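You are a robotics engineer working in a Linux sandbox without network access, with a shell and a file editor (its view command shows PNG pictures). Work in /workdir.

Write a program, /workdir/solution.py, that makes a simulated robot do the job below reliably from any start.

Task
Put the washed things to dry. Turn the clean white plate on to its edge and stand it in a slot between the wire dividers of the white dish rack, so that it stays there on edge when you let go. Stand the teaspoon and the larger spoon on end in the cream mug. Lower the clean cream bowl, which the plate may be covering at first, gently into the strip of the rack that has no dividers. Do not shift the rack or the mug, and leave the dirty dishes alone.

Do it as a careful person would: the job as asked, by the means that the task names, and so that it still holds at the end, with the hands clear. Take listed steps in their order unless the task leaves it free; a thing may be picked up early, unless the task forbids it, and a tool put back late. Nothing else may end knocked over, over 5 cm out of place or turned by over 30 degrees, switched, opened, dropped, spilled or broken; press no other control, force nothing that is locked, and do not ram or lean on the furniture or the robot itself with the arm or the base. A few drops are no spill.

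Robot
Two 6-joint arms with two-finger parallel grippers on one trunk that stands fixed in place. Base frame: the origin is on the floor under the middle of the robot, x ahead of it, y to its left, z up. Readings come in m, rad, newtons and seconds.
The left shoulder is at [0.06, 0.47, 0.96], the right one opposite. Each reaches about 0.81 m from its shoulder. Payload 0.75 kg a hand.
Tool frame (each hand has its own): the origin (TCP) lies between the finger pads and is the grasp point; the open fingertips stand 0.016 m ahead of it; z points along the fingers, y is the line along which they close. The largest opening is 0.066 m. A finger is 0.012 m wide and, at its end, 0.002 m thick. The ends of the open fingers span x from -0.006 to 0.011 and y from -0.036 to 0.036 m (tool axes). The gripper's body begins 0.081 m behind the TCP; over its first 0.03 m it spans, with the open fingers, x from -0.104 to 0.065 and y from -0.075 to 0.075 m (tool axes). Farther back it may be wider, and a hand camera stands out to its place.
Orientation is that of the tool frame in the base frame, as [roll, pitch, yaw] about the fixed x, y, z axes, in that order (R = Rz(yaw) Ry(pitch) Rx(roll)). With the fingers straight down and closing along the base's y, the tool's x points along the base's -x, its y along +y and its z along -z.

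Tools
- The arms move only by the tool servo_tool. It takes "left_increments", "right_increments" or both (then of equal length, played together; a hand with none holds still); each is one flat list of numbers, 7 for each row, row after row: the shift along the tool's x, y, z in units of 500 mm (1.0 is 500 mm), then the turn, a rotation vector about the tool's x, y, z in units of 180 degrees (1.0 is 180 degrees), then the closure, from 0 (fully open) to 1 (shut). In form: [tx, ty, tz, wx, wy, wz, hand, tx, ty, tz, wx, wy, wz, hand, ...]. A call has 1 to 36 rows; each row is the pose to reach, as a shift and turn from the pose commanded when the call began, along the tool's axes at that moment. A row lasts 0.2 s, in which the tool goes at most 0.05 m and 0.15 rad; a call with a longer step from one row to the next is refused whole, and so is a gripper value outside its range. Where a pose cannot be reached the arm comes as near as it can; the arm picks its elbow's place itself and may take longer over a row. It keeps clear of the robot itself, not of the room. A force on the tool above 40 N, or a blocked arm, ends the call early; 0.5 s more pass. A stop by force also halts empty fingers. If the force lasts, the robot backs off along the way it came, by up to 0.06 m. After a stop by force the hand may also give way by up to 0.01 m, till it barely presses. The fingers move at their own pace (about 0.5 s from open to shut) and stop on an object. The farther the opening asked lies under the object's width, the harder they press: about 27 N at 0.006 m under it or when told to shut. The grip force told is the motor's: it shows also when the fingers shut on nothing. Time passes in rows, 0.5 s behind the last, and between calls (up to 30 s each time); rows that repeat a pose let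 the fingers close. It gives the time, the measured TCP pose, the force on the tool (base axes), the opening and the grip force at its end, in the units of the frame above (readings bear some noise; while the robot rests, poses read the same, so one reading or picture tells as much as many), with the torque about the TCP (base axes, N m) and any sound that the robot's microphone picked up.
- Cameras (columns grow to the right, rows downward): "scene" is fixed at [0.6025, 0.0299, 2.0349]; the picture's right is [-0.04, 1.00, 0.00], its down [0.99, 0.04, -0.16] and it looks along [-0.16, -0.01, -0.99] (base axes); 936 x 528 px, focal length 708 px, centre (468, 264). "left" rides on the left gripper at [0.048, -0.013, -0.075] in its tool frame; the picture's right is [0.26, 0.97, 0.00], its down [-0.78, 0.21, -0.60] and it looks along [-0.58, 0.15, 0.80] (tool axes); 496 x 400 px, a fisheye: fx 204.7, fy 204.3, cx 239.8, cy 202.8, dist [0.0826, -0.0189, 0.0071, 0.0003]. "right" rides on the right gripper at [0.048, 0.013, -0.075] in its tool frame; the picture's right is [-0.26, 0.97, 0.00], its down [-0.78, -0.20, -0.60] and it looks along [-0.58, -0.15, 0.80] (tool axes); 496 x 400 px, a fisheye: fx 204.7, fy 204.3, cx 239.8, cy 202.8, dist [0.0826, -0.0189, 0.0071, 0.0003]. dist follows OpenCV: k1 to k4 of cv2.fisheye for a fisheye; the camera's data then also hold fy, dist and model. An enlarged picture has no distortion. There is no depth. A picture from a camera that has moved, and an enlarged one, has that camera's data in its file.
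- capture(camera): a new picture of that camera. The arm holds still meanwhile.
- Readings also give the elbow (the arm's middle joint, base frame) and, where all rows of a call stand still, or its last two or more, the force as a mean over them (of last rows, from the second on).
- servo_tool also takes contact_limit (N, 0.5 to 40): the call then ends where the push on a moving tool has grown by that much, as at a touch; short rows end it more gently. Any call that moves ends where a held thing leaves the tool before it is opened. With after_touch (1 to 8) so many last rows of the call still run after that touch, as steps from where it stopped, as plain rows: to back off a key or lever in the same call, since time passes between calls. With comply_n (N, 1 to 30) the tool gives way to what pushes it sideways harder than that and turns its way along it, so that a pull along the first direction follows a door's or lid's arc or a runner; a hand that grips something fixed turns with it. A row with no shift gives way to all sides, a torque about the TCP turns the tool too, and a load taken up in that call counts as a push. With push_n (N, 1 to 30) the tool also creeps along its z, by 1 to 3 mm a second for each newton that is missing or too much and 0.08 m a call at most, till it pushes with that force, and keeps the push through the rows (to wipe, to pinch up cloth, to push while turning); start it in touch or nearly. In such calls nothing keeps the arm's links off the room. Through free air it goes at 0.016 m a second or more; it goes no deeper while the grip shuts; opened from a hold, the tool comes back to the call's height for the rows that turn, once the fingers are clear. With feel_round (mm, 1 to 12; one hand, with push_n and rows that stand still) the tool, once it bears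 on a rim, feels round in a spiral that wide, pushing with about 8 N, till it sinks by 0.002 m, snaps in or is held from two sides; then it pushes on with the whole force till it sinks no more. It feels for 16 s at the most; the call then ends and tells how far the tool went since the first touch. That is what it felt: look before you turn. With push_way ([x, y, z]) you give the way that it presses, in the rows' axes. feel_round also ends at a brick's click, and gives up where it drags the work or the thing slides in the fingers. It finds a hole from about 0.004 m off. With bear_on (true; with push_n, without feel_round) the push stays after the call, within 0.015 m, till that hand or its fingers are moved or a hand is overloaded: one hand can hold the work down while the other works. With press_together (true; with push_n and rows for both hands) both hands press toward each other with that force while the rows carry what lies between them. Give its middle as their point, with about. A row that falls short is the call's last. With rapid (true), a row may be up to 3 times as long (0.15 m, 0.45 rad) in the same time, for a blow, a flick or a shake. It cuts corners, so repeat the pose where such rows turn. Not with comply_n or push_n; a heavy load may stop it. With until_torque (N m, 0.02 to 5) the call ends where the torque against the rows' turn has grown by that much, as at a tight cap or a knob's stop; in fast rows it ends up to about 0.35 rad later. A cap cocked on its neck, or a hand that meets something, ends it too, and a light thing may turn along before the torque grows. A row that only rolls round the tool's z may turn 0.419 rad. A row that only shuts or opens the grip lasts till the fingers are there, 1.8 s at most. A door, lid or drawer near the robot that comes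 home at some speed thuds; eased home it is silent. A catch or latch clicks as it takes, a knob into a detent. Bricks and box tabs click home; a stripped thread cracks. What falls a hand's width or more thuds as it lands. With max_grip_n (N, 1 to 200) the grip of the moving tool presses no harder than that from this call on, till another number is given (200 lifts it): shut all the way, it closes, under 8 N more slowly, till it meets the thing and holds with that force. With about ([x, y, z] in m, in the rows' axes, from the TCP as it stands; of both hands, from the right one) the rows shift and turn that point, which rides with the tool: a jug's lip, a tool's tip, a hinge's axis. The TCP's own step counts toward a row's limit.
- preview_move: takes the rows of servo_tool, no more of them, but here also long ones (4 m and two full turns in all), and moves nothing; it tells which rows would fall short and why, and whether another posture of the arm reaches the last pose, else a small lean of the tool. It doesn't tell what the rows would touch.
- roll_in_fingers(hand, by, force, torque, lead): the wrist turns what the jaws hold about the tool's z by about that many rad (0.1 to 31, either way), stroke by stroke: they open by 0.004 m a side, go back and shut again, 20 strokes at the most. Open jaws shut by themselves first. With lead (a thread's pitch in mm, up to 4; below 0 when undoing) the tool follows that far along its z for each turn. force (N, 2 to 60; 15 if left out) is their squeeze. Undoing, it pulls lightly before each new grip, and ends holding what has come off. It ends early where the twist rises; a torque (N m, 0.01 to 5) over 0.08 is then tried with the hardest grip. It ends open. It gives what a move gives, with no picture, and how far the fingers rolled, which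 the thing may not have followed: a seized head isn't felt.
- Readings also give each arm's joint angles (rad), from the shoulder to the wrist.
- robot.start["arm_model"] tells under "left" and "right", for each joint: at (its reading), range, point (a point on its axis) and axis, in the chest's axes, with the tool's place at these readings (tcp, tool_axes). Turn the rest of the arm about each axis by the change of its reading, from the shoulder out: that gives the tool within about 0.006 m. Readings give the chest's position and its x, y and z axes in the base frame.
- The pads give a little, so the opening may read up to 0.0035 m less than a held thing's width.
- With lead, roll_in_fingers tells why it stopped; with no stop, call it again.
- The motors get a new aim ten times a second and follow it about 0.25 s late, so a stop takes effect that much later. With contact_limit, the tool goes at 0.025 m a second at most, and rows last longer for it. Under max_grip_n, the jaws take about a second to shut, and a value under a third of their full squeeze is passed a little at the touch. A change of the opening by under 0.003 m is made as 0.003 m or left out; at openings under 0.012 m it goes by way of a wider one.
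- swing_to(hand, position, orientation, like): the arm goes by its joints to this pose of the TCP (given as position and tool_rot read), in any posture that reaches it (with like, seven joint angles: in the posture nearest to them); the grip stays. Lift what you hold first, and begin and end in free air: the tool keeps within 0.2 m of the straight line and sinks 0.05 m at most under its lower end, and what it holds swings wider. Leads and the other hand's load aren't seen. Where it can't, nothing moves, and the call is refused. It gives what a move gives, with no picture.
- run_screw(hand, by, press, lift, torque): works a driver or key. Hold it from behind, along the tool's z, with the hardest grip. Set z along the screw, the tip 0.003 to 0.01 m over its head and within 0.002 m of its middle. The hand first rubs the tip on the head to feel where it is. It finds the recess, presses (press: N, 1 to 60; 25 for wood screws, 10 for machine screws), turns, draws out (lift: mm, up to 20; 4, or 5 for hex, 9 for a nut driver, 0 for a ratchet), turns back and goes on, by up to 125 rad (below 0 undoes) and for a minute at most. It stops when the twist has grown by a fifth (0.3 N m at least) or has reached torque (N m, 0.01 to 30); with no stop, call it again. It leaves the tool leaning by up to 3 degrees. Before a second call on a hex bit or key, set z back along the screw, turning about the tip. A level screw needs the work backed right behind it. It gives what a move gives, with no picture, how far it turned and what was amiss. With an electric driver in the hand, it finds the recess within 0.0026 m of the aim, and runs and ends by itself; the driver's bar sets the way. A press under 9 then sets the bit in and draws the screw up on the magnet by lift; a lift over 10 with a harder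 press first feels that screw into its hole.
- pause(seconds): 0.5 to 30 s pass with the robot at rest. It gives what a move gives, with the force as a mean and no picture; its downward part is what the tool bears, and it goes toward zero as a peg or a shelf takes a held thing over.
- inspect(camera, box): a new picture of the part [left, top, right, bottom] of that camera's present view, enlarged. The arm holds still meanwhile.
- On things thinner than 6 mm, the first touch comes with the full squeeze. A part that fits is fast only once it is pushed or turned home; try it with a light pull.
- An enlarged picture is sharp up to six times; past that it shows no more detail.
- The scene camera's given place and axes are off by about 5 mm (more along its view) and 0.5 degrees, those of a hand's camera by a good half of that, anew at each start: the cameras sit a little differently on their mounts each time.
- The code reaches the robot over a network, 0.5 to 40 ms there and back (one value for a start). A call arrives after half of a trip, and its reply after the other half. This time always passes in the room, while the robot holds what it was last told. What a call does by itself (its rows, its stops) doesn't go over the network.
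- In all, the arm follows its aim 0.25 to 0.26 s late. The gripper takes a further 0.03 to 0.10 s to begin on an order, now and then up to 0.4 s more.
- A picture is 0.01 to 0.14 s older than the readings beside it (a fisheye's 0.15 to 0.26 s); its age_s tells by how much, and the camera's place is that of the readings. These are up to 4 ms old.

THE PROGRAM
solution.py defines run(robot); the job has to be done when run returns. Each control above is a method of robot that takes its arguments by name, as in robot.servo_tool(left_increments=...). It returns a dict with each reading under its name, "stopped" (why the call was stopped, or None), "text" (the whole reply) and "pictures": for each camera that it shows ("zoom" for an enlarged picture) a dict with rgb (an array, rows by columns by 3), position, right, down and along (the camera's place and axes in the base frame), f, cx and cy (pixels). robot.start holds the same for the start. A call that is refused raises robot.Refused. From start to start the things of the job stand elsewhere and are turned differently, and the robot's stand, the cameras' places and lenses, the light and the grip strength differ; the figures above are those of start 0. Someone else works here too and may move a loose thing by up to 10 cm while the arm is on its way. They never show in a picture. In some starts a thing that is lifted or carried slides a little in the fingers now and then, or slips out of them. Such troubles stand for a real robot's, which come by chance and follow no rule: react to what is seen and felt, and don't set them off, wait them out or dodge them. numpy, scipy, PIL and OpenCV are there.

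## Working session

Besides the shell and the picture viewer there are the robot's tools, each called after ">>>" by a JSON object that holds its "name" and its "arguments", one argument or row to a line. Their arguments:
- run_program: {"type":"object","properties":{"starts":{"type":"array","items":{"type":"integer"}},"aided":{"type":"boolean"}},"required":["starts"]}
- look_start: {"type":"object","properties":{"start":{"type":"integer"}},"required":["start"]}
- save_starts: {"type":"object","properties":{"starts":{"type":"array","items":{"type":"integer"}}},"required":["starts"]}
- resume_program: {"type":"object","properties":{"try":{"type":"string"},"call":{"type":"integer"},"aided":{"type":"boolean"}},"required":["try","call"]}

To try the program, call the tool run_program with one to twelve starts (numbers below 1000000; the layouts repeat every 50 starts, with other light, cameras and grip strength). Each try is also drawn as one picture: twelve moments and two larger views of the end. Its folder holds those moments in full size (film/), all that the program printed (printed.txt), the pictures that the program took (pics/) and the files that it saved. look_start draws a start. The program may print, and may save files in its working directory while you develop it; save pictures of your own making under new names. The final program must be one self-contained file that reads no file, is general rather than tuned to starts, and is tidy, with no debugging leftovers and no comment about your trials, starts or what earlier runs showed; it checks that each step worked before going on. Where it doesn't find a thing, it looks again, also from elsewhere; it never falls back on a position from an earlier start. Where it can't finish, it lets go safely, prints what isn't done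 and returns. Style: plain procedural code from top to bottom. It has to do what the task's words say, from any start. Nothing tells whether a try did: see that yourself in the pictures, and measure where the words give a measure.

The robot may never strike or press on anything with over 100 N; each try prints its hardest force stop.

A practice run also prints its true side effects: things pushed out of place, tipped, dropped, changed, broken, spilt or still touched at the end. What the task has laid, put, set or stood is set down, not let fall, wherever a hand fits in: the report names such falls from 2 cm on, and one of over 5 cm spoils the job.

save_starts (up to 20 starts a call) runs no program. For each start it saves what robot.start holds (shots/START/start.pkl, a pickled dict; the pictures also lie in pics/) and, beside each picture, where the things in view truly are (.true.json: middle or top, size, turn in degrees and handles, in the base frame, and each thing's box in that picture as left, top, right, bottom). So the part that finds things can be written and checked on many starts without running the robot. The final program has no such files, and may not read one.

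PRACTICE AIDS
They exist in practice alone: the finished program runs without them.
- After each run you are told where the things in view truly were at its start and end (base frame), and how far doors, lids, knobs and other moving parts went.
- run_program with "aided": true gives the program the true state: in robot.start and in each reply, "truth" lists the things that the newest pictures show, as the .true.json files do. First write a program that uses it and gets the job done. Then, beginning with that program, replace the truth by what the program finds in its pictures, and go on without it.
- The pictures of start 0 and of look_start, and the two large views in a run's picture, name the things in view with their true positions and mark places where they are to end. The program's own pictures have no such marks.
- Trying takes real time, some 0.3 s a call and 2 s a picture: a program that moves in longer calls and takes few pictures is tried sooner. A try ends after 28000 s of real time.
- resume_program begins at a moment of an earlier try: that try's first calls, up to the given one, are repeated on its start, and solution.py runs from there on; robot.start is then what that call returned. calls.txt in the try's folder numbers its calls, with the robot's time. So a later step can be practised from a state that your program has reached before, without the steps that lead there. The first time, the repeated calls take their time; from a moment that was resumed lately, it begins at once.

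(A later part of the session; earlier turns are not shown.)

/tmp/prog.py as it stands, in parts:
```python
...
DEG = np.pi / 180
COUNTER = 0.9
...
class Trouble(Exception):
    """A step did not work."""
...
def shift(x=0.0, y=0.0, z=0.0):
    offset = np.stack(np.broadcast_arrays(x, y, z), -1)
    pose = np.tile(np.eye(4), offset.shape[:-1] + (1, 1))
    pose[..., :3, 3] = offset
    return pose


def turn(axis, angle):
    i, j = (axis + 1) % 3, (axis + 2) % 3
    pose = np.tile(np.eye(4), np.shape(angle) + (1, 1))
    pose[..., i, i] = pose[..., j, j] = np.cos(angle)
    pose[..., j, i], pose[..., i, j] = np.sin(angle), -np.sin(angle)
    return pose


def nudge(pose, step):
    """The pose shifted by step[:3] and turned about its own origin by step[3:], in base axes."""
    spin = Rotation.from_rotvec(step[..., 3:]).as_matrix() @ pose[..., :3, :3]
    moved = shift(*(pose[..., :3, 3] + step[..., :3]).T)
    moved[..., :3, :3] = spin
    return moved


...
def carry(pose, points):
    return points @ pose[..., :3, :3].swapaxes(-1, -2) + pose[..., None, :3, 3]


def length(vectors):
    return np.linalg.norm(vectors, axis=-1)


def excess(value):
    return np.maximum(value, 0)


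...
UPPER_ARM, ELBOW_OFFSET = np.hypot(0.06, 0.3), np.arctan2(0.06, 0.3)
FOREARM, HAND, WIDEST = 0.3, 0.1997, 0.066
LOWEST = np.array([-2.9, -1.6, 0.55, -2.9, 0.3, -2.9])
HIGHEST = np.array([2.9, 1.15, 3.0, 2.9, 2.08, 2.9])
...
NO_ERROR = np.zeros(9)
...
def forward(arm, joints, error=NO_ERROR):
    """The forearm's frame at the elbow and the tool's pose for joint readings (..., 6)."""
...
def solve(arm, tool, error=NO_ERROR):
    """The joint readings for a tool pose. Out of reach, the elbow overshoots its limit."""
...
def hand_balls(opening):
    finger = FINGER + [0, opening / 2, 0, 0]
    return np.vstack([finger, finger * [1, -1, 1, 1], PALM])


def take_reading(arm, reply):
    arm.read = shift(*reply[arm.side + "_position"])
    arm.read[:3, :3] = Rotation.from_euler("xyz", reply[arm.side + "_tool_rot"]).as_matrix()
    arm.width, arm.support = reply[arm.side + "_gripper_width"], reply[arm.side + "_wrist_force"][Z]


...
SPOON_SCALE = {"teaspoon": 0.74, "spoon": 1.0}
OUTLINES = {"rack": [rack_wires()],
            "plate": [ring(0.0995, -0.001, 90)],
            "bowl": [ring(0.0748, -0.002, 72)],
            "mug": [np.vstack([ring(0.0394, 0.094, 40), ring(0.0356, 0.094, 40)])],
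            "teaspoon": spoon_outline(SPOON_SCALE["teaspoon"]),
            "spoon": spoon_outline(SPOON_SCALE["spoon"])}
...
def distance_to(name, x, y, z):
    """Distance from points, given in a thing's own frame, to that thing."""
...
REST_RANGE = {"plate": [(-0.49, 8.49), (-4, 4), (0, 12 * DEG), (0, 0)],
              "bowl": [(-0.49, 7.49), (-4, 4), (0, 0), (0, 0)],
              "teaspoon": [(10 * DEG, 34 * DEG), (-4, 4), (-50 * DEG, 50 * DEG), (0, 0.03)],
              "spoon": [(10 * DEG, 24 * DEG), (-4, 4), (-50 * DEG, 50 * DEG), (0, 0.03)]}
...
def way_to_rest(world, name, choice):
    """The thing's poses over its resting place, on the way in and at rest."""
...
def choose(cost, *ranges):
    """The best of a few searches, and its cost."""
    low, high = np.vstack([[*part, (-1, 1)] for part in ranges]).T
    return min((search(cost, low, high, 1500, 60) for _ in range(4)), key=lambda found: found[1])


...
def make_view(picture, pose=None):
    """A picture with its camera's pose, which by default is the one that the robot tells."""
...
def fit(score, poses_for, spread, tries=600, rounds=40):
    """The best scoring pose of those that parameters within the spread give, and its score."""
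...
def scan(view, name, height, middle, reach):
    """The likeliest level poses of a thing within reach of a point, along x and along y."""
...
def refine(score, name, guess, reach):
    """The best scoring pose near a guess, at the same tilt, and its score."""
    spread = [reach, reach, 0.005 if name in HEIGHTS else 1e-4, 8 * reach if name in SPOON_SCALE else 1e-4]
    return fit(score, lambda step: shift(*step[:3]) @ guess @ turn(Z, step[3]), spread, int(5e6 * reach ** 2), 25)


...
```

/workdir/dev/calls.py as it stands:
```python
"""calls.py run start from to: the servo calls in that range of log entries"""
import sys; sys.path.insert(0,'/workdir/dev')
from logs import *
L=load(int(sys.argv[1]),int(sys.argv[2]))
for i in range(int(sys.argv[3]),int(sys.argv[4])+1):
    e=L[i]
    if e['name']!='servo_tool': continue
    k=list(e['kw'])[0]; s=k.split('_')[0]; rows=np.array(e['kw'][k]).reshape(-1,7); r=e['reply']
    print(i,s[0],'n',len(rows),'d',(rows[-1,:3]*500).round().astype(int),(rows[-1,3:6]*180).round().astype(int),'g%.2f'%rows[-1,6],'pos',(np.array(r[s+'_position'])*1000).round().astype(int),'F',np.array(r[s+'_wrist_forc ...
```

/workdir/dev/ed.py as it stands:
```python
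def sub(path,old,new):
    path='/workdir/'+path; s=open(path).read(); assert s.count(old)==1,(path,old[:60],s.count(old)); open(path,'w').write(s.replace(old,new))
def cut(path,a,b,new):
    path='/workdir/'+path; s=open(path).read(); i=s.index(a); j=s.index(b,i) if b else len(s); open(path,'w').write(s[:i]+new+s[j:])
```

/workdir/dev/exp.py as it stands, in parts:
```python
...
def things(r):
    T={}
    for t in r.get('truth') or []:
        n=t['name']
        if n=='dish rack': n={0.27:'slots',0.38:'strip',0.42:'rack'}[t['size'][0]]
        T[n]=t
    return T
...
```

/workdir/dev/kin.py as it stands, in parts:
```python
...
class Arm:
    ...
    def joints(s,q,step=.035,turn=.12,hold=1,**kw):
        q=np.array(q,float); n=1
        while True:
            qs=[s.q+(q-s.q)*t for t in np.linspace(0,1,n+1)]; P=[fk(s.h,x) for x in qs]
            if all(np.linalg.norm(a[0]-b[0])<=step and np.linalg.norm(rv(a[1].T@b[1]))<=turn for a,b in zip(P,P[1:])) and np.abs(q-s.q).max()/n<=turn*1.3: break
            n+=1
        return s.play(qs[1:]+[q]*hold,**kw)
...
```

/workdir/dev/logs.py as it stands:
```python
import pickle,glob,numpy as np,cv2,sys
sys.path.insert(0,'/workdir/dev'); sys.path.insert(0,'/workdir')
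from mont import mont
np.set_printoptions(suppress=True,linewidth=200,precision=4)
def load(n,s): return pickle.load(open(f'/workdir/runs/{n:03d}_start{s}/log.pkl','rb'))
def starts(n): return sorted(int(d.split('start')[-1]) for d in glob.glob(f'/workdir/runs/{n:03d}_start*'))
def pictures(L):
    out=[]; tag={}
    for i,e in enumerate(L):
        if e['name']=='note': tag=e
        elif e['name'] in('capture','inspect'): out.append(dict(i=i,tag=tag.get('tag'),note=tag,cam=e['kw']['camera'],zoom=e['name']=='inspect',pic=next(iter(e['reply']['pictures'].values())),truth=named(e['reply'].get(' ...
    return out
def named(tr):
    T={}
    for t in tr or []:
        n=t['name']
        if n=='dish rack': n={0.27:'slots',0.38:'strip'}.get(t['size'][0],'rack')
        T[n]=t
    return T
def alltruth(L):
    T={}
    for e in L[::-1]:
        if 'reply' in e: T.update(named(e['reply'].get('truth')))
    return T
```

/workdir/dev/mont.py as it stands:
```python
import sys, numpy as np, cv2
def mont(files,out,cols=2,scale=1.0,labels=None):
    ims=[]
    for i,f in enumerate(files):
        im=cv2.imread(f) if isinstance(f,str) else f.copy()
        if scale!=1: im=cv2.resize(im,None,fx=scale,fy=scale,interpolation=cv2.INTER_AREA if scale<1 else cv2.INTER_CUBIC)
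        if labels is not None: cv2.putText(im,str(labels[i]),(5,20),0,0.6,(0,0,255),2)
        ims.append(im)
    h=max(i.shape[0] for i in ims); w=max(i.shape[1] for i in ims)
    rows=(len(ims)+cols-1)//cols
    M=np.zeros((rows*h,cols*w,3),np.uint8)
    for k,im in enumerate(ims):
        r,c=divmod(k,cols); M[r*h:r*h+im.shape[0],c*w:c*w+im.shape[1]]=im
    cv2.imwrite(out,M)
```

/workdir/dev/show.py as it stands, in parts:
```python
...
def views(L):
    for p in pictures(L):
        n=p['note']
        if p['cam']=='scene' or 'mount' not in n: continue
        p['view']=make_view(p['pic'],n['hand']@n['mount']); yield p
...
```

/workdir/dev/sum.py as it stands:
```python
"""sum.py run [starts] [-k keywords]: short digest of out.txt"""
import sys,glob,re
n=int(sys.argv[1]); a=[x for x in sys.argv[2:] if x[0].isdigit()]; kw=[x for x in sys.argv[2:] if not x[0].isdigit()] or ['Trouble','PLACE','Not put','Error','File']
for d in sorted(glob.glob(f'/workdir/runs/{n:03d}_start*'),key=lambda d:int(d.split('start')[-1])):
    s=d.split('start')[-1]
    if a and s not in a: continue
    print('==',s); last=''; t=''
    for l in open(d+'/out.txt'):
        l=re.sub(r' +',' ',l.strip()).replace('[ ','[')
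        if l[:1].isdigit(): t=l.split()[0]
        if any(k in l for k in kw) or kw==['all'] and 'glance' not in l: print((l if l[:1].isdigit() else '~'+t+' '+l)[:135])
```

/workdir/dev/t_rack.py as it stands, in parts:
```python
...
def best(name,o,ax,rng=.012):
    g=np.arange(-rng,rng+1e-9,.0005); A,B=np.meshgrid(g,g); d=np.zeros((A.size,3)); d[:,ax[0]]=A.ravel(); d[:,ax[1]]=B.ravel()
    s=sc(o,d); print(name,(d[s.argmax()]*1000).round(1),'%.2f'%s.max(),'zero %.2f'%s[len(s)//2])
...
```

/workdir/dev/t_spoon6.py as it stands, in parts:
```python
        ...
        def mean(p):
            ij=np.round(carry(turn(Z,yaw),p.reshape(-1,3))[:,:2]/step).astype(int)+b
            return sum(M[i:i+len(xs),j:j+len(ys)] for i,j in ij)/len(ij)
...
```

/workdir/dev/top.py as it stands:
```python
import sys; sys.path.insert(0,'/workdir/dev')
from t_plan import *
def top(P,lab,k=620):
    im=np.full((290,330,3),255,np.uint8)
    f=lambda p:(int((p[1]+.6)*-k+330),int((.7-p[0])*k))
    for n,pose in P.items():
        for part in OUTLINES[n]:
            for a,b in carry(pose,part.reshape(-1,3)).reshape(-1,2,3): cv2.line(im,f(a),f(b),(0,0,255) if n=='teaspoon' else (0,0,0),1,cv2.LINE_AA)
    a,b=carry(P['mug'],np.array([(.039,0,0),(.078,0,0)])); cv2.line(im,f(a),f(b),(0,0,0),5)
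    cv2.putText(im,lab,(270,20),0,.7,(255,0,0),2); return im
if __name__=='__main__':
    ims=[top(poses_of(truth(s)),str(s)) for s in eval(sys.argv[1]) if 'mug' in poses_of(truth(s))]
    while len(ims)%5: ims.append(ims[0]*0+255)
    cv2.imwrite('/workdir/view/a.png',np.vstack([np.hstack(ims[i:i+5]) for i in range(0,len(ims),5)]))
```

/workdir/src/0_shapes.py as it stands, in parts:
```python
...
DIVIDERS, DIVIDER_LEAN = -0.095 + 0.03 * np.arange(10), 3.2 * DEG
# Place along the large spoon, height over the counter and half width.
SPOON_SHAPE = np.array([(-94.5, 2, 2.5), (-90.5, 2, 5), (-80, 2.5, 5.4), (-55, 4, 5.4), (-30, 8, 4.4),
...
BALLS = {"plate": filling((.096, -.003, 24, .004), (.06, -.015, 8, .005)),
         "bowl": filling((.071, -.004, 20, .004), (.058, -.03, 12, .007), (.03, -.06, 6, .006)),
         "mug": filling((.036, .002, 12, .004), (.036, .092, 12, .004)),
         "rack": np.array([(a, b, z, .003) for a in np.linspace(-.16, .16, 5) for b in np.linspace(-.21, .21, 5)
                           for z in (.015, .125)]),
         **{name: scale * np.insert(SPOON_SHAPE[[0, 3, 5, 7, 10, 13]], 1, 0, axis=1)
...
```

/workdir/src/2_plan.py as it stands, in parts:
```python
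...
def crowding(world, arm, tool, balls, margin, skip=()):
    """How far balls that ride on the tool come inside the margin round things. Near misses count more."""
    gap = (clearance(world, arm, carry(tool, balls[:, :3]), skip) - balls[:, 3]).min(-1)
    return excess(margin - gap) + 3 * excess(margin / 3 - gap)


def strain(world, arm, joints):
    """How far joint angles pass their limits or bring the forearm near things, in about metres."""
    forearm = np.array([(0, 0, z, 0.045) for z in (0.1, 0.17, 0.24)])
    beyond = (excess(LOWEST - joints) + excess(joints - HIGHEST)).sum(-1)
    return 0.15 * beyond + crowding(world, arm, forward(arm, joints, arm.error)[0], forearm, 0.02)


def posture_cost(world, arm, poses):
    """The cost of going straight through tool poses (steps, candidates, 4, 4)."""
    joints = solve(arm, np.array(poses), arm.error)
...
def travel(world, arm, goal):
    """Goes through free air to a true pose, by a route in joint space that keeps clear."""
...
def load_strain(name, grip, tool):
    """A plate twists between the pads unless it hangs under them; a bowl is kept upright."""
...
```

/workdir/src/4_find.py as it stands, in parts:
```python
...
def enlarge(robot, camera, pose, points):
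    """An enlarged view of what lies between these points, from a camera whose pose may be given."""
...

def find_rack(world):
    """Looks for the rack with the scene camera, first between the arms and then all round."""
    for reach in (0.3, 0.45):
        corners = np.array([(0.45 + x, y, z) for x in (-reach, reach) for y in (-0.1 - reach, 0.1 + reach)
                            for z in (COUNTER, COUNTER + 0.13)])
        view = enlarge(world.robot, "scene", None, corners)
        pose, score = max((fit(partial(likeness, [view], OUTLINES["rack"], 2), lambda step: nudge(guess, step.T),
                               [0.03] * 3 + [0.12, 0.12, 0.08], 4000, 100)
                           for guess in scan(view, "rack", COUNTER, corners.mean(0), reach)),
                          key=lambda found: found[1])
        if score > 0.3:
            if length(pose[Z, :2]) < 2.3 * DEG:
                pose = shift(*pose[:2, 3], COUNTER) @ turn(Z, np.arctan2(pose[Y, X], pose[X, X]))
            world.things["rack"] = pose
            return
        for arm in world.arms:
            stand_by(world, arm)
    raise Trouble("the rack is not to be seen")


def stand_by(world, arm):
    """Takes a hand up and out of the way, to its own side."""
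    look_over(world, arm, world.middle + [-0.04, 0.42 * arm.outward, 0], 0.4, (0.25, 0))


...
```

```bash
cd /workdir && cat > dev/t_rack2.py <<'E'
import sys; sys.path.insert(0,'/workdir/dev')
from show import *
import glob,os
P='/workdir/dev/scenes.pkl'
if not os.path.exists(P):
    D={}
    for d in sorted(glob.glob('/workdir/runs/0[12]*_start*')):
        r,s=int(d.split('/')[-1][:3]),int(d.split('start')[-1])
        if s in D or not os.path.exists(d+'/log.pkl'): continue
        L=load(r,s)
        if not isinstance(L,list): continue
        try: p=[p for p in pictures(L) if p['cam']=='scene' and p['zoom']]
        except Exception: continue
        if p and 'strip' in alltruth(L): D[s]=(p[0]['pic'],alltruth(L))
    pickle.dump(D,open(P,'wb'))
D=pickle.load(open(P,'rb'))
for s,(pic,T) in sorted(D.items()):
    v=make_view(pic); t=T['strip']; g=shift(*t['top'][:2],.9)@turn(Z,(t['yaw']+90)*DEG)@shift(.083); out=[]
    for blur,roll in((2,.12),(2,.012),(1.3,.012)):
        p,sc=fit(partial(likeness,[v],OUTLINES['rack'],blur),lambda st:nudge(g,st.T),[.03]*3+[roll,.12,.08],4000,100)
        n=p[:3,2]; out.append('%5.1f %5.1f z%4.0f %.2f'%(n[0]/DEG,n[1]/DEG,(p[2,3]-.9)*1e3,sc))
    print('%3d %.3f %4d'%(s,t['top'][2],t['yaw']),' | '.join(out),'f%.0f'%pic['f'],flush=True)
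E
python3 dev/t_rack2.py
```

```text
  0 0.924  -90  -0.6  -0.4 z   1 0.81 |  -0.6  -0.3 z   1 0.81 |  -0.6  -0.3 z   2 0.84 f860
  1 0.924   85   0.2   0.2 z  13 0.81 |   0.2   0.2 z  13 0.82 |  -0.1   0.3 z  14 0.81 f788
  2 0.924  -90   0.0   0.2 z  -7 0.76 |   0.2   0.1 z  -6 0.76 |   0.2   0.1 z  -5 0.78 f923
  4 0.924  -90  -0.3  -0.2 z   4 0.81 |  -0.3  -0.2 z   4 0.81 |  -0.1  -0.2 z   3 0.82 f1012
  9 0.924  -90   1.4  -0.1 z  -3 0.82 |   1.4  -0.0 z  -3 0.82 |   0.9   0.0 z  -4 0.82 f638
 11 0.915    0  -3.0  -0.4 z  -1 0.76 |  -3.0  -0.2 z  -1 0.76 |  -2.8  -0.2 z  -1 0.79 f901
 14 0.924  -93   0.1  -0.5 z   3 0.80 |   0.1  -0.2 z   3 0.80 |   0.1  -0.3 z   5 0.83 f655
 16 0.924  -89   0.4  -0.7 z  -5 0.57 |   0.5  -0.5 z  -3 0.57 |   0.5  -0.6 z  -4 0.59 f884
 22 0.924  -90   0.1  -1.5 z   7 0.85 |  -0.1  -0.7 z   7 0.84 |   0.1  -0.7 z  11 0.85 f738
 25 0.930   84  -4.4  -2.5 z  -2 0.84 |  -2.9  -0.7 z  14 0.45 |  -4.6  -0.7 z  12 0.38 f951
 30 0.924  -90  -0.4  -0.2 z   7 0.55 |  -0.3  -0.1 z   9 0.55 |  -0.5  -0.4 z   3 0.57 f2037
 37 0.924  -90   0.2   0.2 z  -3 0.70 |   0.2   0.2 z  -3 0.70 |   0.3  -0.0 z  -1 0.72 f1113
 51 0.924   85   0.0   0.0 z  -4 0.76 |   0.1   0.0 z  -4 0.76 |   0.3   0.0 z  -3 0.78 f629
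 59 0.924  -90  -0.9  -0.6 z   5 0.87 |  -0.8  -0.3 z   6 0.86 |  -0.5  -0.4 z   5 0.87 f754
 61 0.915    0  -1.9  -1.4 z   9 0.80 |  -2.0  -0.5 z   9 0.79 |  -2.3  -0.4 z   9 0.80 f569
 62 0.924  -90   0.2  -0.1 z -10 0.60 |   0.2  -0.1 z -10 0.60 |   0.2   0.2 z -11 0.62 f1348
 72 0.924  -90  -0.2  -0.1 z  -3 0.73 |  -0.2  -0.1 z  -3 0.73 |  -0.3   0.2 z  -0 0.75 f732
 73 0.924  -89  -0.4  -1.2 z   3 0.79 |  -0.1  -0.6 z   3 0.79 |   0.1  -0.6 z   4 0.81 f882
 85 0.924   94  -0.3   0.2 z  -6 0.81 |  -0.3   0.1 z  -6 0.81 |  -0.2   0.2 z  -7 0.83 f1224
130 0.924  -90   1.0   0.1 z  -8 0.85 |   1.1   0.0 z  -8 0.85 |   0.5   0.0 z  -9 0.87 f687
```

```bash
cd /workdir && python3 - <<'E'
import sys; sys.path.insert(0,'/workdir/dev')
from ed import *
cut('src/4_find.py','def find_rack(','def stand_by(','''def settled(rack):
    """The rack's pose as seen from afar, set right by the fact that it stands on the counter.

    It stands level, or with a foot or two over the counter's edge and at most one foot in the air.
    """
    if length(rack[Z, :2]) < 1.7 * DEG:
        return shift(*rack[:2, 3], COUNTER) @ turn(Z, np.arctan2(rack[Y, X], rack[X, X]))
    return shift(z=COUNTER - np.sort(carry(rack, RACK_FEET)[:, Z])[-2]) @ rack


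def find_rack(world):
    """Looks for the rack with the scene camera, first between the arms and then all round."""
    def fit_near(guess, view, blur, reach):
        return fit(partial(likeness, [view], OUTLINES["rack"], blur), lambda step: nudge(guess, step.T),
                   [reach] * 3 + [4 * reach] * 3, 4000, 100)

    for reach in (0.3, 0.45):
        corners = np.array([(0.45 + x, y, z) for x in (-reach, reach) for y in (-0.1 - reach, 0.1 + reach)
                            for z in (COUNTER, COUNTER + 0.13)])
        view = enlarge(world.robot, "scene", None, corners)
        pose, score = max((fit_near(guess, view, 2, 0.03) for guess in scan(view, "rack", COUNTER, corners.mean(0), reach)),
                          key=lambda found: found[1], default=(None, 0))
        if score > 0.3:
            view = enlarge(world.robot, "scene", None, carry(pose, 1.1 * BALLS["rack"][:, :3]))
            world.things["rack"] = settled(fit_near(pose, view, 1.5, 0.012)[0])
            return
        for arm in world.arms:
            stand_by(world, arm)
    raise Trouble("the rack is not to be seen")


''')
sub('src/0_shapes.py','# Place along the large spoon','RACK_FEET = np.array([(a, b, 0) for a in (-0.125, 0.125) for b in (-0.175, 0.175)])\n# Place along the large spoon')
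sub('src/2_plan.py','''    beyond = (excess(LOWEST - joints) + excess(joints - HIGHEST)).sum(-1)
    return 0.15 * beyond + crowding(world, arm, forward(arm, joints, arm.error)[0], forearm, 0.02)
''','''    beyond = (excess(LOWEST - joints) + excess(joints - HIGHEST)).sum(-1)
    lift, bend = joints[..., 1], joints[..., 2]
    ahead = UPPER_ARM * np.sin(lift + ELBOW_OFFSET) + FOREARM * np.sin(lift + bend)
    overhead = 2 * excess(0.12 - ahead)  # With the wrist over the shoulder, the arm can turn inside out.
    return 0.15 * beyond + overhead + crowding(world, arm, forward(arm, joints, arm.error)[0], forearm, 0.02)
''')
E
cat > dev/t_route.py <<'E'
import sys; sys.path.insert(0,'/workdir/dev')
from show import *
r,s,i=map(int,sys.argv[1:4]); L=load(r,s)
n=[e for e in L[:i] if e['name']=='note' and 'things' in e and 'pick' in e['tag']][-1]; h=[e for e in L[:i+1] if 'held' in e][-1]
mk=lambda side,o:SimpleNamespace(side=side,outward=o,shoulder=np.array([.06,.47*o,.96]),error=NO_ERROR,opening=.066,width=0,holds=None,grip=None)
l,rt=mk('left',1),mk('right',-1); take_reading(l,h['reply']); take_reading(rt,h['reply']); l.aim=l.read; l.error=n['error']; l.holds,_,l.grip,_=h['held']; l.opening=0
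w=SimpleNamespace(arms=[l,rt],things=n['things'],middle=np.r_[n['things']['rack'][:2,3],.9],left_limit=n['things']['plate'][1,3]+.19)
def fol(arm,poses):
    J=solve(arm,poses); k=np.linspace(0,len(J)-1,7).astype(int); print('rows',len(J),'zmax %.2f'%poses[:,2,3].max(),'strain %.3f'%load_strain('plate',l.grip,poses).max()); print(np.c_[J[k],poses[k,:3,3]].round(2)) if '-v' in sys.argv else 0
S.follow=fol
for _ in range(int(sys.argv[4])):
    c,v=choose(partial(rest_cost,w,l,'plate',l.grip),REST_RANGE['plate']); print('%.4f'%v,c.round(2)); t=time.time()
    try: S.travel(w,l,way_to_rest(w,'plate',c)[0]@np.linalg.inv(l.grip))
    except Trouble as e: print(e)
    print('%.1fs'%(time.time()-t))
E
python3 dev/t_route.py 20 61 65 2 -v; python3 dev/top.py "[11,25]" >/dev/null 2>&1; ls -t view | head -3
```

```text
0.0067 [-0.49  2.55  0.17  0.   -0.56]
rows 98 zmax 1.25 strain 0.005
[[-0.17 -0.5   2.27 -0.3   0.62  2.12  0.39  0.38  1.05]
 [-0.15 -0.29  1.99 -0.19  0.98  1.55  0.41  0.38  1.05]
 [-0.24 -0.15  1.7  -0.12  1.35  0.94  0.41  0.36  1.08]
 [-0.45 -0.11  1.4  -0.13  1.67  0.28  0.36  0.29  1.15]
 [-0.72 -0.11  1.14 -0.18  1.83 -0.52  0.29  0.22  1.23]
 [-0.79  0.03  1.01 -0.18  1.6  -1.45  0.33  0.14  1.24]
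 [-0.67  0.25  1.   -0.13  1.2  -2.2   0.47  0.11  1.18]]
1.9s
0.0067 [ 0.16  2.55  0.17  0.   -1.  ]
rows 104 zmax 1.26 strain 0.003
[[-0.17 -0.51  2.27 -0.29  0.63  2.14  0.39  0.38  1.05]
 [-0.2  -0.39  1.91 -0.06  1.17  1.74  0.38  0.39  1.1 ]
 [-0.33 -0.35  1.62  0.    1.63  1.07  0.33  0.38  1.16]
 [-0.52 -0.37  1.44 -0.12  1.87  0.19  0.27  0.33  1.21]
 [-0.71 -0.33  1.3  -0.3   1.89 -0.84  0.22  0.26  1.25]
 [-0.76 -0.1   1.15 -0.3   1.6  -1.71  0.3   0.17  1.25]
 [-0.67  0.25  1.   -0.13  1.2  -2.2   0.47  0.11  1.18]]
1.8s
a.png
b.png
c.png
```

```bash
cd /workdir && python3 - <<'E'
import sys; sys.path.insert(0,'/workdir/dev')
from show import *
L=load(20,2); e=[e for e in L if e['name']=='servo_tool'][200]; r=e['reply']
for side,o in(('left',1),('right',-1)):
    a=SimpleNamespace(side=side,shoulder=np.array([.06,.47*o,.96])); take_reading(a,r); print(solve(a,a.read).round(2),np.round(r[side+'_joint angles'],2))
E
python3 dev/sum.py 20 2 all | tail -14; python3 dev/calls.py 20 2 423 445 | cut -c1-140 | tail -12
```

```text
[-0.28 -0.29  1.32  0.08  1.91 -0.25] [ 0.28 -0.29  0.    1.31 -0.08  1.91  0.25]
[ 0.34  0.05  2.02  0.12  1.22 -2.84] [ 0.35  0.05  0.    2.02  0.12  1.22 -2.84]
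382 recognise bowl 3 best 0.68 other 0.25 [0.46 0.377 0.965] tilt 0 err [-4 -4 -3]
382 choose 0.005 [-1.32 0.27 -0.52 0. 0.8 0.43 -0.8 0. 0. -0.61]
386 sight bowl 0.61 True [-1. -3. -2.] 0deg err [-5 -7 -5]
390 sight bowl 0.55 True [1. -2. -3.] 0deg err [-4 -8 -8]
400 short pick [-0. -2. -1.] w 0.0357
411 choose 0.002 [-0.45 -0.8 0. 0. 0.48]
427 grip bowl 0.55 [5. -2. 10.] [-2. 2. 1.] err [-1 -2 -3]
~427 Trouble: the left arm stopped in row 2 (left hand): the force on the tool passed its limit at 40 N (the readings are from after th
432 choose 0.001 [-0.3 -0.79 0. 0. 0.31]
446 grip bowl 0.38 [5. -2. -4.] [-2. -0. -3.] err [-2 -3 -3]
487 short put [-0. 1. -3.] w 0.0028
507 IN PLACE bowl 0.53 err [2 2 0] true [0.323, -0.123, 0.958] 0
~507 All four things are put to dry.
~507 cpu 61 calls 512
427 l n 1 d [ 4 -3  1] [ 1 -1  0] g1.00 pos [ 376  -61 1104] F [ 16 -32  11] w0.0032 bend0.69 
428 l n 2 d [12 -4 -5] [ 3 -5 -2] g1.00 pos [ 374  -60 1102] F [-14  26 -17] w0.0032 bend0.73 stopped in row 2 (left hand): the force on the
429 l n 2 d [ -2  -6 -19] [ 3 -5 -2] g1.00 pos [ 369  -64 1093] F [ 16 -32   7] w0.0032 bend0.90 
430 r n 18 d [-45 -57  35] [ 52   1 -16] g0.59 pos [ 320 -430 1225] F [ -9  -4 -14] w0.0273 bend1.36 
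431 r n 2 d [-5  0 -1] [ 3 -1 -1] g0.59 pos [ 325 -429 1228] F [ -9  -4 -13] w0.0273 bend1.34 
432 l n 2 d [ 1  0 -1] [ 0  0 -1] g1.00 pos [ 368  -63 1094] F [ 14 -28   5] w0.0032 bend0.91 
433 r n 18 d [ 37  12 -68] [-52   1  17] g0.59 pos [ 277 -419 1283] F [ 9 -3 11] w0.0273 bend1.52 
434 r n 2 d [ 1  6 -5] [-3 -1  0] g0.59 pos [ 275 -419 1290] F [10 -3 10] w0.0273 bend1.54 
441 l n 2 d [-20  -5 -22] [0 0 0] g1.00 pos [ 364  -58 1146] F [-13  27 -20] w0.0032 bend0.74 
```

```bash
cd /workdir && for n in plate bowl; do for r in 019 020; do for d in runs/${r}_start*; do echo -n "$(basename $d | cut -c10-) $n: "; grep -E "(recognise|sight|grip) $n" $d/out.txt | grep -o -E "(recognise|sight|grip)|err \[[^]]*\]" | tr '\n' ' ' | sed -e 's/recognise/R/g; s/sight/S/g; s/grip/G/g; s/ err//g; s/  */ /g; s/\[ /[/g' | cut -c1-140; echo; done; done; done | grep -v '^$'
```

```text
1 plate: R [-1 2 0] S [0 2 0] S [2 2 -1] G [2 -3 -4] 
11 plate: R [2 -5 5] S [2 -5 5] R [0 -3 5] S [12 1 10] S [2 -8 15] S [1 -8 15] S [3 -8 15] G [-4 13 17] 
22 plate: R [1 0 -2] S [7 -1 -2] S [9 1 -3] G [2 2 -3] 
9 plate: R [1 -1 -2] S [6 1 -1] S [9 0 -1] G [-1 1 0] 
0 plate: R [0 -1 -1] S [4 -1 -1] S [10 2 -3] G [0 2 -1] 
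2 plate: R [1 -2 -3] S [3 0 0] S [9 2 -2] G [5 0 -6] 
51 plate: R [1 1 0] S [0 1 0] S [4 3 -1] G [0 -3 -6] 
59 plate: R [-3 0 -1] S [3 0 -2] S [5 1 -1] G [0 1 -3] 
61 plate: R [0 -1 28] S [-1 -19 25] S [-1 -1 24] S [-1 -2 25] S [4 -7 23] 
72 plate: R [0 1 -1] S [3 0 -1] S [7 2 -6] G [0 1 -5] 
1 bowl: R R [0 2 2] S [3 2 -2] S [8 5 -5] G [2 -1 1] G [6 10 -11] 
11 bowl: R R R [0 -1 1] S [-1 -3 6] S [0 -5 5] 
22 bowl: R R [-1 -3 1] S [1 -2 -2] S [4 0 -6] G [0 -1 -1] G [2 0 -2] 
9 bowl: R R [3 2 -4] S [0 -4 -9] S [2 -1 -14] G [2 3 -4] G [2 -2 -5] 
0 bowl: R R [-2 0 2] S [-1 0 -3] S [1 1 -7] G [0 2 0] 
2 bowl: R R [-4 -4 -3] S [-5 -7 -5] S [-4 -8 -8] G [-1 -2 -3] G [-2 -3 -3] 
51 bowl: R R [1 1 1] S [4 0 -4] S [5 -1 -4] G [3 -1 -3] 
59 bowl: R R [-4 -1 -5] S [-3 -3 -4] S [0 0 -8] G [0 1 -2] 
61 bowl: R 
72 bowl: R R [3 1 -2] S [3 -1 -4] S [5 -1 -9] G [0 -2 -5] 
```

```bash
cd /workdir && for r in 019 020; do for d in runs/${r}_start*; do echo "$(basename $d | cut -c10-): $(grep -E "grip (plate|bowl)|short put" $d/out.txt | sed -e 's/err.*//; s/^[0-9]* *//; s/grip //; s/short put/P/; s/  */ /g; s/\[ /[/g; s/\.\([] ]\)/\1/g' | tr '\n' '|' | cut -c1-260)"; done; done
```

```text
1: plate 0.51 [0 0 -0] [-0 -0 -0] |P [0 -1 4] w 0.0037|P [1 -0 -1] w 0.0068|P [1 1 -1] w 0.0095|bowl 0.41 [-2 -2 -7] [2 3 0] |bowl 0.41 [9 1 7] [4 1 -2] |
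11: plate 0.30 [0 -0 -12] [0 6 0] |P [1 -0 -5] w 0.0036|P [-0 1 -0] w 0.0068|P [-1 -0 -16] w 0.0083|
22: plate 0.50 [0 -0 -2] [0 4 0] |P [1 -2 4] w 0.0035|P [-1 0 1] w 0.007|P [-0 1 -0] w 0.0099|bowl 0.55 [7 1 6] [6 -5 0] |bowl 0.54 [1 1 2] [0 1 1] |P [-0 0 1] w 0.0034|
9: plate 0.61 [-0 -0 -7] [0 0 0] |P [2 -3 0] w 0.0035|P [-0 -1 1] w 0.0066|P [-0 -1 -1] w 0.009|bowl 0.53 [8 -0 -1] [1 -1 0] |bowl 0.41 [-2 2 4] [-0 -1 -0] |P [1 3 3] w 0.0105|
0: plate 0.57 [0 -0 -7] [0 1 0] |P [1 1 3] w 0.0038|P [0 0 0] w 0.007|P [0 0 -1] w 0.0092|bowl 0.54 [2 2 -8] [3 -1 -2] |P [-2 0 0] w 0.0099|
2: plate 0.41 [0 -0 1] [0 7 0] |P [1 0 5] w 0.0038|P [-0 1 -1] w 0.007|P [-0 -1 0] w 0.0084|bowl 0.55 [5 -2 10] [-2 2 1] |bowl 0.38 [5 -2 -4] [-2 -0 -3] |P [-0 1 -3] w 0.0028|
51: plate 0.57 [-0 0 0] [-0 5 0] |P [0 1 5] w 0.0039|P [1 -0 -1] w 0.0063|P [-1 1 1] w 0.0099|bowl 0.45 [0 -0 3] [1 1 -0] |P [-1 1 5] w 0.0099|
59: plate 0.63 [-0 -0 -5] [0 1 0] |P [1 -0 4] w 0.0036|P [-0 0 2] w 0.0068|P [-0 1 -1] w 0.0096|bowl 0.53 [0 2 -2] [5 -2 -3] |P [-1 -1 3] w 0.0097|
61: 
72: plate 0.49 [0 0 -2] [0 2 -0] |P [1 -2 4] w 0.0038|P [0 -1 1] w 0.007|P [1 -0 -0] w 0.0102|bowl 0.52 [0 -2 -3] [-4 0 0] |P [-0 -0 5] w 0.0106|
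```

```bash
cd /workdir && cat > /tmp/rk.py <<'E'
import sys; sys.path.insert(0,'/workdir/dev')
from logs import *
for r,s in eval(sys.argv[1]):
    L=load(r,s); last=None; o=[]
    for i,e in enumerate(L):
        T=named(e.get('reply',{}).get('truth'))
        for k in('strip','slots'):
            if k in T:
                p=np.array(T[k]['top'][:2])*1e3
                if last is None: last={}
                if k in last and abs(p-last[k]).max()>.9 and k=='slots': o.append('%d%s%s'%(i,(p-last[k]).round().astype(int),e['held'][0] if 'held' in e else ''))
                last[k]=p
    print(s,*o)
E
python3 /tmp/rk.py "[(20,0),(20,2),(20,59),(20,51),(20,72)]"; python3 dev/insert.py 20 plate "[2]" | awk 'NR%2==0' | tail -12 | cut -c1-90;  python3 dev/calls.py 20 2 100 112 | cut -c1-100
```

```text
0 334[ 0 -1] 550[ 0 -1] 551[ 0 -1] 552[ 0 -1]
2 103[ 0 -1] 105[ 0 -1] 107[ 0 -1] 108[ 0 -1] 109[ 0 -1]
59 334[ 0 -4] 335[ 0 -1]
51
72
2 78 true [ 39 113 210] 88 -3.0 bel [ 43 114 206] 89 -0 F [ 16 -19  13]
2 80 true [ 38 114 201] 87 -4.0 bel [ 43 115 197] 89 -0 F [ 17 -19  12]
2 82 true [ 39 115 192] 87 -4.0 bel [ 44 115 188] 89 0 F [ 15 -19  11]
2 84 true [ 39 116 187] 87 -3.0 bel [ 44 116 183] 89 0 F [ 5 -8 -3]
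2 86 true [ 40 117 182] 87 -4.0 bel [ 44 118 178] 88 0 F [ 12 -14   9]
2 88 true [ 40 117 174] 86 -4.0 bel [ 44 117 170] 88 -0 F [ 13 -14   9]
2 90 true [ 40 119 162] 85 -5.0 bel [ 44 119 158] 87 -0 F [ 16 -18   9]
2 92 true [ 39 120 154] 86 -5.0 bel [ 43 120 150] 87 -0 F [ 14 -20   8]
2 94 true [ 40 122 150] 86 -4.0 bel [ 44 122 146] 87 0 F [ 6 -7 -4]
2 96 true [ 38 122 147] 86 -5.0 bel [ 42 122 143] 87 -0 F [ 10 -12   6]
2 98 true [ 41 123 137] 86 -4.0 bel [ 44 123 132] 87 1 F [ 11 -12   4]
2 100 true [ 40 123 125] 85 -5.0 bel [ 44 123 120] 86 -0 F [ 14 -17   5]
100 l n 1 d [3 1 3] [0 0 0] g1.00 pos [ 420  122 1112] F [ 14 -17   5] w0.0038 bend1.41 
101 l n 1 d [2 1 1] [0 0 0] g1.00 pos [ 418  123 1111] F [ 12 -18   6] w0.0038 bend1.43 
102 l n 3 d [0 0 0] [0 0 0] g0.45 pos [ 418  125 1116] F [ 11 -14   7] w0.0357 bend1.43 
103 l n 1 d [ 1  0 -8] [0 0 0] g0.45 pos [ 414  127 1120] F [ 5 -4 -4] w0.0357 bend1.43 
104 l n 1 d [ 1 -1 -7] [0 0 0] g0.45 pos [ 410  128 1123] F [ 4 -2 -8] w0.0357 bend1.43 
105 l n 1 d [ 0 -1 -7] [0 0 0] g0.45 pos [ 406  129 1129] F [ 1  0 -9] w0.0357 bend1.42 
106 l n 1 d [ 0  1 -7] [0 0 0] g0.45 pos [ 402  132 1134] F [  1   0 -10] w0.0357 bend1.41 
107 l n 1 d [ 1  0 -5] [0 0 0] g0.45 pos [ 399  132 1138] F [ 4 -2 -8] w0.0357 bend1.41 
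108 l n 3 d [  0   0 -35] [0 0 0] g0.45 pos [ 380  143 1166] F [  1   1 -10] w0.0357 bend1.38 
109 l n 18 d [-74  88 -58] [  8  18 -11] g0.45 pos [ 410  253 1246] F [-16   5 -19] w0.0357 bend1.00
110 l n 1 d [0 0 0] [0 0 0] g0.45 pos [ 410  254 1246] F [-15   5 -18] w0.0357 bend1.00 
111 r n 9 d [ 18 -69  55] [0 1 0] g0.00 pos [ 393 -148 1195] F [14  8  8] w0.0661 bend1.57 
```

```bash
cd /workdir && python3 dev/sum.py 20 59 all | sed -n 9,24p; python3 dev/calls.py 20 59 329 338 | cut -c1-100; python3 dev/sum.py 20 72 all | sed -n 11,42p | cut -c1-110
```

```text
60 choose 0.011 [8.3 1.02 0.21 0. -0.8 ]
75 grip plate 0.63 [-0. -0. -5.] [0. 1. 0.] err [0 1 -3]
105 short put [1. -0. 4.] w 0.0036
125 IN PLACE plate 0.40 err [0 6 -2] true [0.542, 0.147, 1.021] 81
143 recognise mug 3 best 0.72 other 0.39 [0.616 -0.395 0.9 ] tilt 0 err [3 -2 1]
143 recognise spoon 3 best 0.52 other 0.38 [0.414 -0.346 0.9 ] tilt 0 err [4 2 0]
143 recognise teaspoon 3 best 0.49 other 0.45 [0.584 -0.28 0.9 ] tilt 0 err [4 7 0]
143 choose 0.045 [-0.03 -0.05 -0.3 0.28 -0.02 0.51 0.39 0.05 0.01 0.7 ]
143 choose 0.018 [0.01 0.22 -0.61 0. -0.7 -0.11 -0.17 1.7 -1. ]
147 sight teaspoon 0.41 True [-5. -4. 0.] 4deg err [-1 3 0]
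151 sight teaspoon 0.42 True [2. -3. 0.] 3deg err [1 0 0]
169 short pick [-1. 0. -1.] w 0.0222
218 choose 0.001 [-0.03 -0. 0.15 0. -0.31 0.18 1.22 0.01 0. -0.49]
222 sight teaspoon 0.57 True [-3. -5. -0.] 4deg err [1 -1 3]
226 sight teaspoon 0.49 True [-3. 3. -0.] 0deg err [-1 1 3]
249 short pick [0. 1. -0.] w 0.022
333 l n 18 d [-219   32 -244] [-40  -4  25] g0.45 pos [ 533  216 1162] F [ 7 -5 -2] w0.0357 bend0.99
334 l n 13 d [  15  167 -155] [-22  14   7] g0.45 pos [ 425  415 1221] F [ 9 -2  1] w0.0357 bend0.99
335 r n 16 d [183  59 178] [ 31  30 -11] g0.00 pos [ 454 -344 1022] F [3 0 5] w0.0655 bend1.40 
338 r n 3 d [0 0 0] [0 0 0] g0.59 pos [ 453 -343 1021] F [3 0 6] w0.0265 bend1.40 
103 short put [1. -2. 4.] w 0.0038
122 IN PLACE plate 0.36 err [0 6 -1] true [0.443, 0.167, 1.021] 81
141 recognise mug 3 best 0.70 other 0.39 [0.503 -0.377 0.9 ] tilt 0 err [0 1 0]
141 recognise spoon 3 best 0.49 other 0.38 [0.318 -0.301 0.9 ] tilt 0 err [6 -3 0]
141 recognise teaspoon 3 best 0.58 other 0.45 [0.348 -0.197 0.9 ] tilt 0 err [1 -1 0]
141 choose 0.022 [-0.02 -0.5 0.34 -0.17 -0.41 0.22 2.04 0.77 0.01 -0.41]
141 choose 0.022 [0.01 -0.52 0.06 -0. 0.96 0.11 -0.25 -1.22 0.89]
145 sight teaspoon 0.28 True [-4. 1. 0.] 2deg err [-3 -1 0]
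149 sight teaspoon 0.24 False [0. 0. 0.] 0deg err [-3 -1 0]
~149 Trouble: the teaspoon has been moved
170 recognise mug 3 best 0.70 other 0.34 [0.503 -0.375 0.9 ] tilt 0 err [0 2 1]
170 recognise spoon 3 best 0.50 other 0.38 [0.317 -0.294 0.9 ] tilt 0 err [5 4 0]
170 recognise teaspoon 3 best 0.58 other 0.44 [0.351 -0.196 0.9 ] tilt 0 err [3 -1 0]
170 choose 0.022 [-0.02 -0.5 0.36 -0.15 -0.42 0.21 2.03 0.76 0.01 -0.03]
170 choose 0.022 [0.01 -0.52 0.1 0. 0.9 0.01 -0.22 -0.94 0.89]
175 sight teaspoon 0.45 True [-1. -1. -0.] 0deg err [2 -2 0]
179 sight teaspoon 0.33 True [5. -3. -0.] 1deg err [8 -5 0]
196 short pick [-0. 3. -2.] w 0.0222
~196 Trouble: the fingers did not get the teaspoon
219 recognise mug 3 best 0.70 other 0.42 [0.502 -0.378 0.9 ] tilt 0 err [-2 0 1]
219 recognise spoon 3 best 0.51 other 0.36 [0.318 -0.3 0.9 ] tilt 0 err [7 -2 0]
219 recognise teaspoon 3 best 0.61 other 0.47 [0.347 -0.196 0.9 ] tilt 0 err [0 -1 0]
219 choose 0.022 [-0.02 -0.49 0.37 -0.17 -0.56 0.21 2.04 0.77 0.01 -0.67]
219 choose 0.022 [0.01 -0.52 0.06 -0. 0.33 0.08 -0.25 -1.69 1. ]
223 sight teaspoon 0.34 True [-1. 0. 0.] 1deg err [-1 -1 0]
227 sight teaspoon 0.29 True [1. 2. 0.] 0deg err [0 1 0]
249 short pick [-1. 1. -1.] w 0.0214
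298 choose 0.002 [-0.03 -0.02 0.16 -0. -0.05 0.18 0.43 0.02 0. -0.36]
303 sight teaspoon 0.50 True [-0. -2. -0.] 2deg err [1 -2 2]
307 sight teaspoon 0.22 False [0. 0. 0.] 0deg err [1 -2 2]
~307 Trouble: the teaspoon has been moved
329 recognise mug 3 best 0.71 other 0.43 [0.505 -0.376 0.9 ] tilt 0 err [1 2 0]
```

```bash
cd /workdir && cat > dev/t_clear.py <<'E'
"""t_clear.py run [starts]: least clearance of the hand and forearm on long commanded moves"""
import sys; sys.path.insert(0,'/workdir/dev')
from show import *
r=int(sys.argv[1])
for s in [int(x) for x in sys.argv[2:]] or starts(r):
    L=load(r,s); th=None; out=[]; err={'left':NO_ERROR,'right':NO_ERROR}
    for i,e in enumerate(L):
        if e['name']=='note' and 'things' in e: th=e['things']; err['left' if L[i+1]['kw']['camera']=='left' else 'right']=e['error']
        if e['name']!='servo_tool' or th is None: continue
        k=list(e['kw'])[0]; side=k.split('_')[0]; R=np.array(e['kw'][k]).reshape(-1,7)
        if len(R)<6: continue
        a=SimpleNamespace(side=side,shoulder=np.array([.06,.47*(1 if side=='left' else -1),.96]),error=err[side]); take_reading(a,e['reply'])
        P=shift(*(R[:,:3]*.5).T); P[:,:3,:3]=Rotation.from_rotvec(R[:,3:6]*np.pi).as_matrix(); P=a.read@np.linalg.inv(P[-1])@P
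        el,T=forward(a,solve(a,P),a.error); B=hand_balls(a.width); best=(1,)
        for n,p in th.items():
            if n in('spoon','teaspoon') or 'held' in e and n==e['held'][0]: continue
            for F,Bs,w in((T,B,'hand'),(el,np.array([(0,0,z,.045) for z in(.1,.17,.24)]),'arm')):
                d=distance_to(n,*np.moveaxis(carry(np.linalg.inv(p),carry(F,Bs[:,:3])),-1,0))-Bs[:,3]
                j=np.unravel_index(d.argmin(),d.shape)
                if d.min()<best[0] and 0<j[0]<len(R)-2: best=(d.min(),n,w,j[0],len(R),j[1])
        if best[0]<.03: out.append('%d%s %.0f %s %s %d/%d b%d'%(i,side[0],best[0]*1e3,*best[1:]))
    print(s,'; '.join(out))
E
python3 dev/t_clear.py 20 0 59 2 51 72; python3 dev/calls.py 20 59 318 334 | cut -c1-100
```

```text
0 334l 1 plate hand 11/18 b1
59 333l -6 plate hand 12/18 b1; 448l 25 plate hand 13/18 b1
2 
51 
72 198r 5 mug hand 4/9 b33
318 r n 1 d [ 6  0 -7] [ 0  0 -1] g0.67 pos [ 601 -398  999] F [14 -2 -4] w0.0217 bend1.32 
319 r n 1 d [ 6  0 -7] [ 0  0 -1] g0.67 pos [ 599 -404 1008] F [14 -2 -5] w0.0217 bend1.32 
320 r n 1 d [-1  0 -4] [0 0 0] g0.67 pos [ 599 -408 1008] F [ 9 -1 -6] w0.0217 bend1.32 
321 r n 3 d [ -2  -2 -35] [0 0 0] g0.67 pos [ 588 -439 1013] F [ 0  2 -8] w0.0217 bend1.32 
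322 r n 18 d [ 128  -30 -110] [ 20 -43 -93] g0.67 pos [ 540 -505 1168] F [ 0  1 -8] w0.0217 bend1.03
323 r n 3 d [ -1   2 -25] [ 4 -3 -9] g0.67 pos [ 530 -516 1188] F [ 0  0 -8] w0.0217 bend1.00 
324 l n 4 d [18 66 57] [-2  1  2] g0.45 pos [ 477  -95 1113] F [-5  6  2] w0.0357 bend1.00 
333 l n 18 d [-219   32 -244] [-40  -4  25] g0.45 pos [ 533  216 1162] F [ 7 -5 -2] w0.0357 bend0.99
334 l n 13 d [  15  167 -155] [-22  14   7] g0.45 pos [ 425  415 1221] F [ 9 -2  1] w0.0357 bend0.99
```

```bash
cd /workdir && python3 dev/show.py 20 72 144,148,178,306 -next
```

```text
(no output)
```

View /workdir/view/a.png

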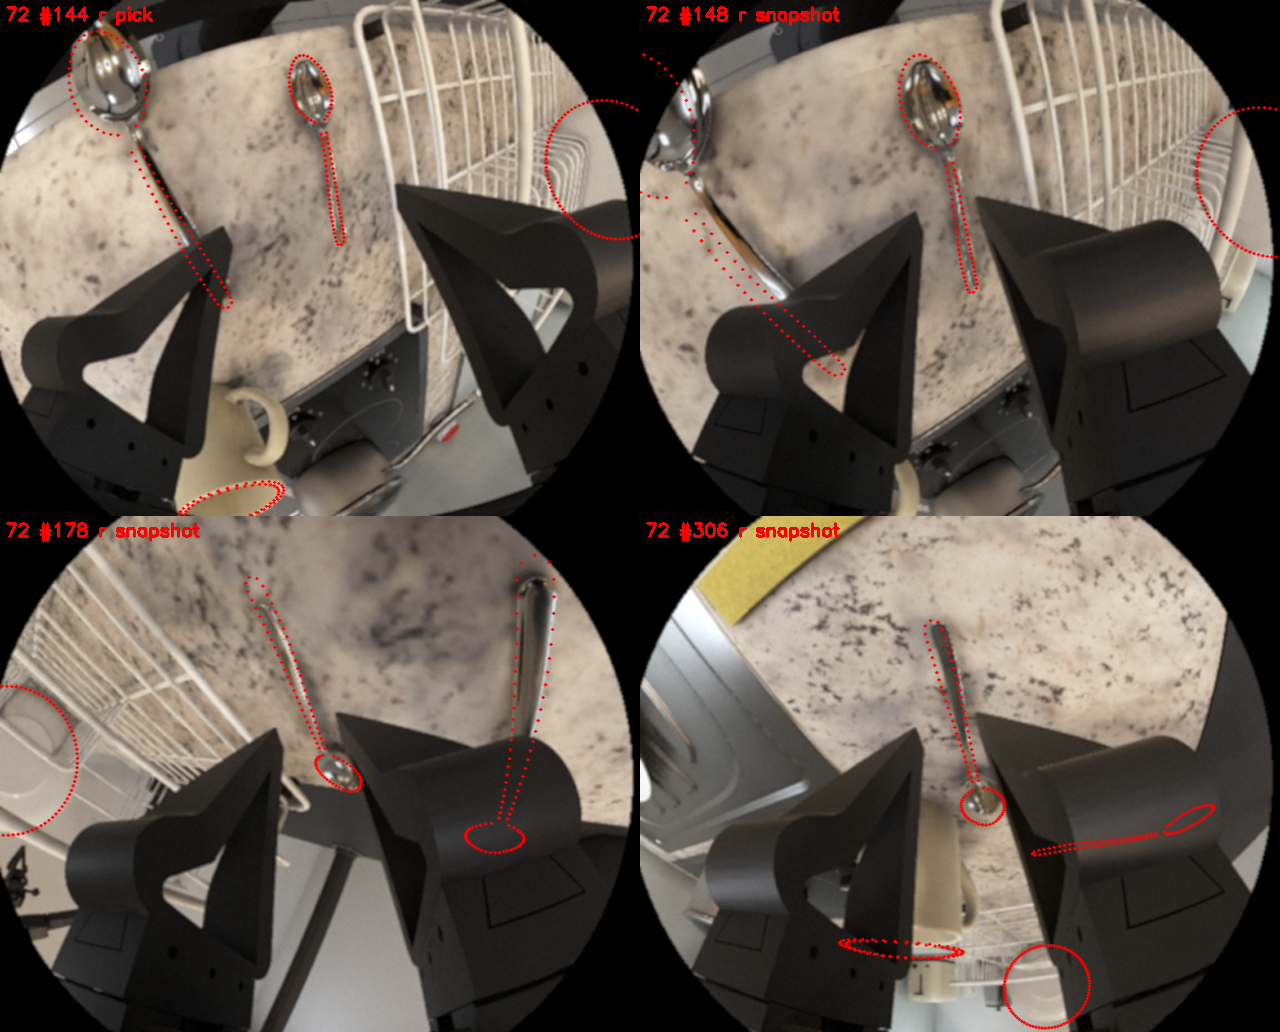

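```bash
cd /workdir && cat > dev/t_sight2.py <<'E'
import sys; sys.path.insert(0,'/workdir/dev')
from show import *
import re
V={'cur':lambda v,n:partial(likeness,[v],OUTLINES[n],1.0),
   'b1.5':lambda v,n:partial(likeness,[v],OUTLINES[n],1.6),
   'one':lambda v,n:partial(likeness,[v],[np.vstack(OUTLINES[n])],1.0),
   'one1.5':lambda v,n:partial(likeness,[v],[np.vstack(OUTLINES[n])],1.6)}
R={k:[] for k in V}
for r in (18,19,20):
  for s in starts(r):
    L=load(r,s); lines={int(l.split()[0]):l.split()[2] for l in open(f'/workdir/runs/{r:03d}_start{s}/out.txt') if ' sight ' in l}
    fix=L[-1].get('fix')
    for p in views(L):
        n=lines.get(p['i']+1)
        if n not in SPOON_SCALE or not p['tag'].startswith('snapshot') or n not in p['truth']: continue
        g=p['note']['things'][n]; t=p['truth'][n]; v=p['view']
        if fix is None or length((fix@g)[:2,3]-t['centre'][:2])>.02: continue
        for k,f in V.items():
            P,a=refine(f(v,n),n,g,.008); e=(np.linalg.inv(fix@P)@np.r_[t['centre'],1])[:2]*1e3
            b=[refine(f(v,n),n,g@shift(x,y)@turn(Z,w),.008)[1] for x,y,w in((0,.025,0),(0,-.025,0),(.04,0,0),(-.04,0,0),(.02,.03,.3))]
            R[k].append([a,*e,*b])
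for k,a in R.items():
    a=np.array(a); print(k,len(a),'true',np.sort(a[:,0])[[0,1,2,4,len(a)//2]].round(2),'side',np.percentile(a[:,[3,4,7]],[50,90,100]).round(2),'along',np.percentile(a[:,5:7],[50,90,100]).round(2),'err',abs(a[:,1:3]).mean(0).round(1),abs(a[:,1:3]).max(0).round())
E
python3 dev/t_sight2.py
```

```text
cur 40 true [0.22 0.26 0.28 0.3  0.39] side [0.13 0.19 0.31] along [0.18 0.23 0.3 ] err [5.3 2.6] [14.  9.]
b1.5 40 true [0.21 0.25 0.25 0.29 0.37] side [0.13 0.19 0.31] along [0.17 0.24 0.31] err [4.9 2.6] [13.  9.]
one 40 true [0.28 0.29 0.3  0.34 0.45] side [0.16 0.25 0.36] along [0.26 0.31 0.41] err [4.3 2.5] [10.  9.]
one1.5 40 true [0.25 0.27 0.28 0.3  0.41] side [0.16 0.25 0.36] along [0.25 0.31 0.42] err [4.2 2.5] [10.  8.]
```

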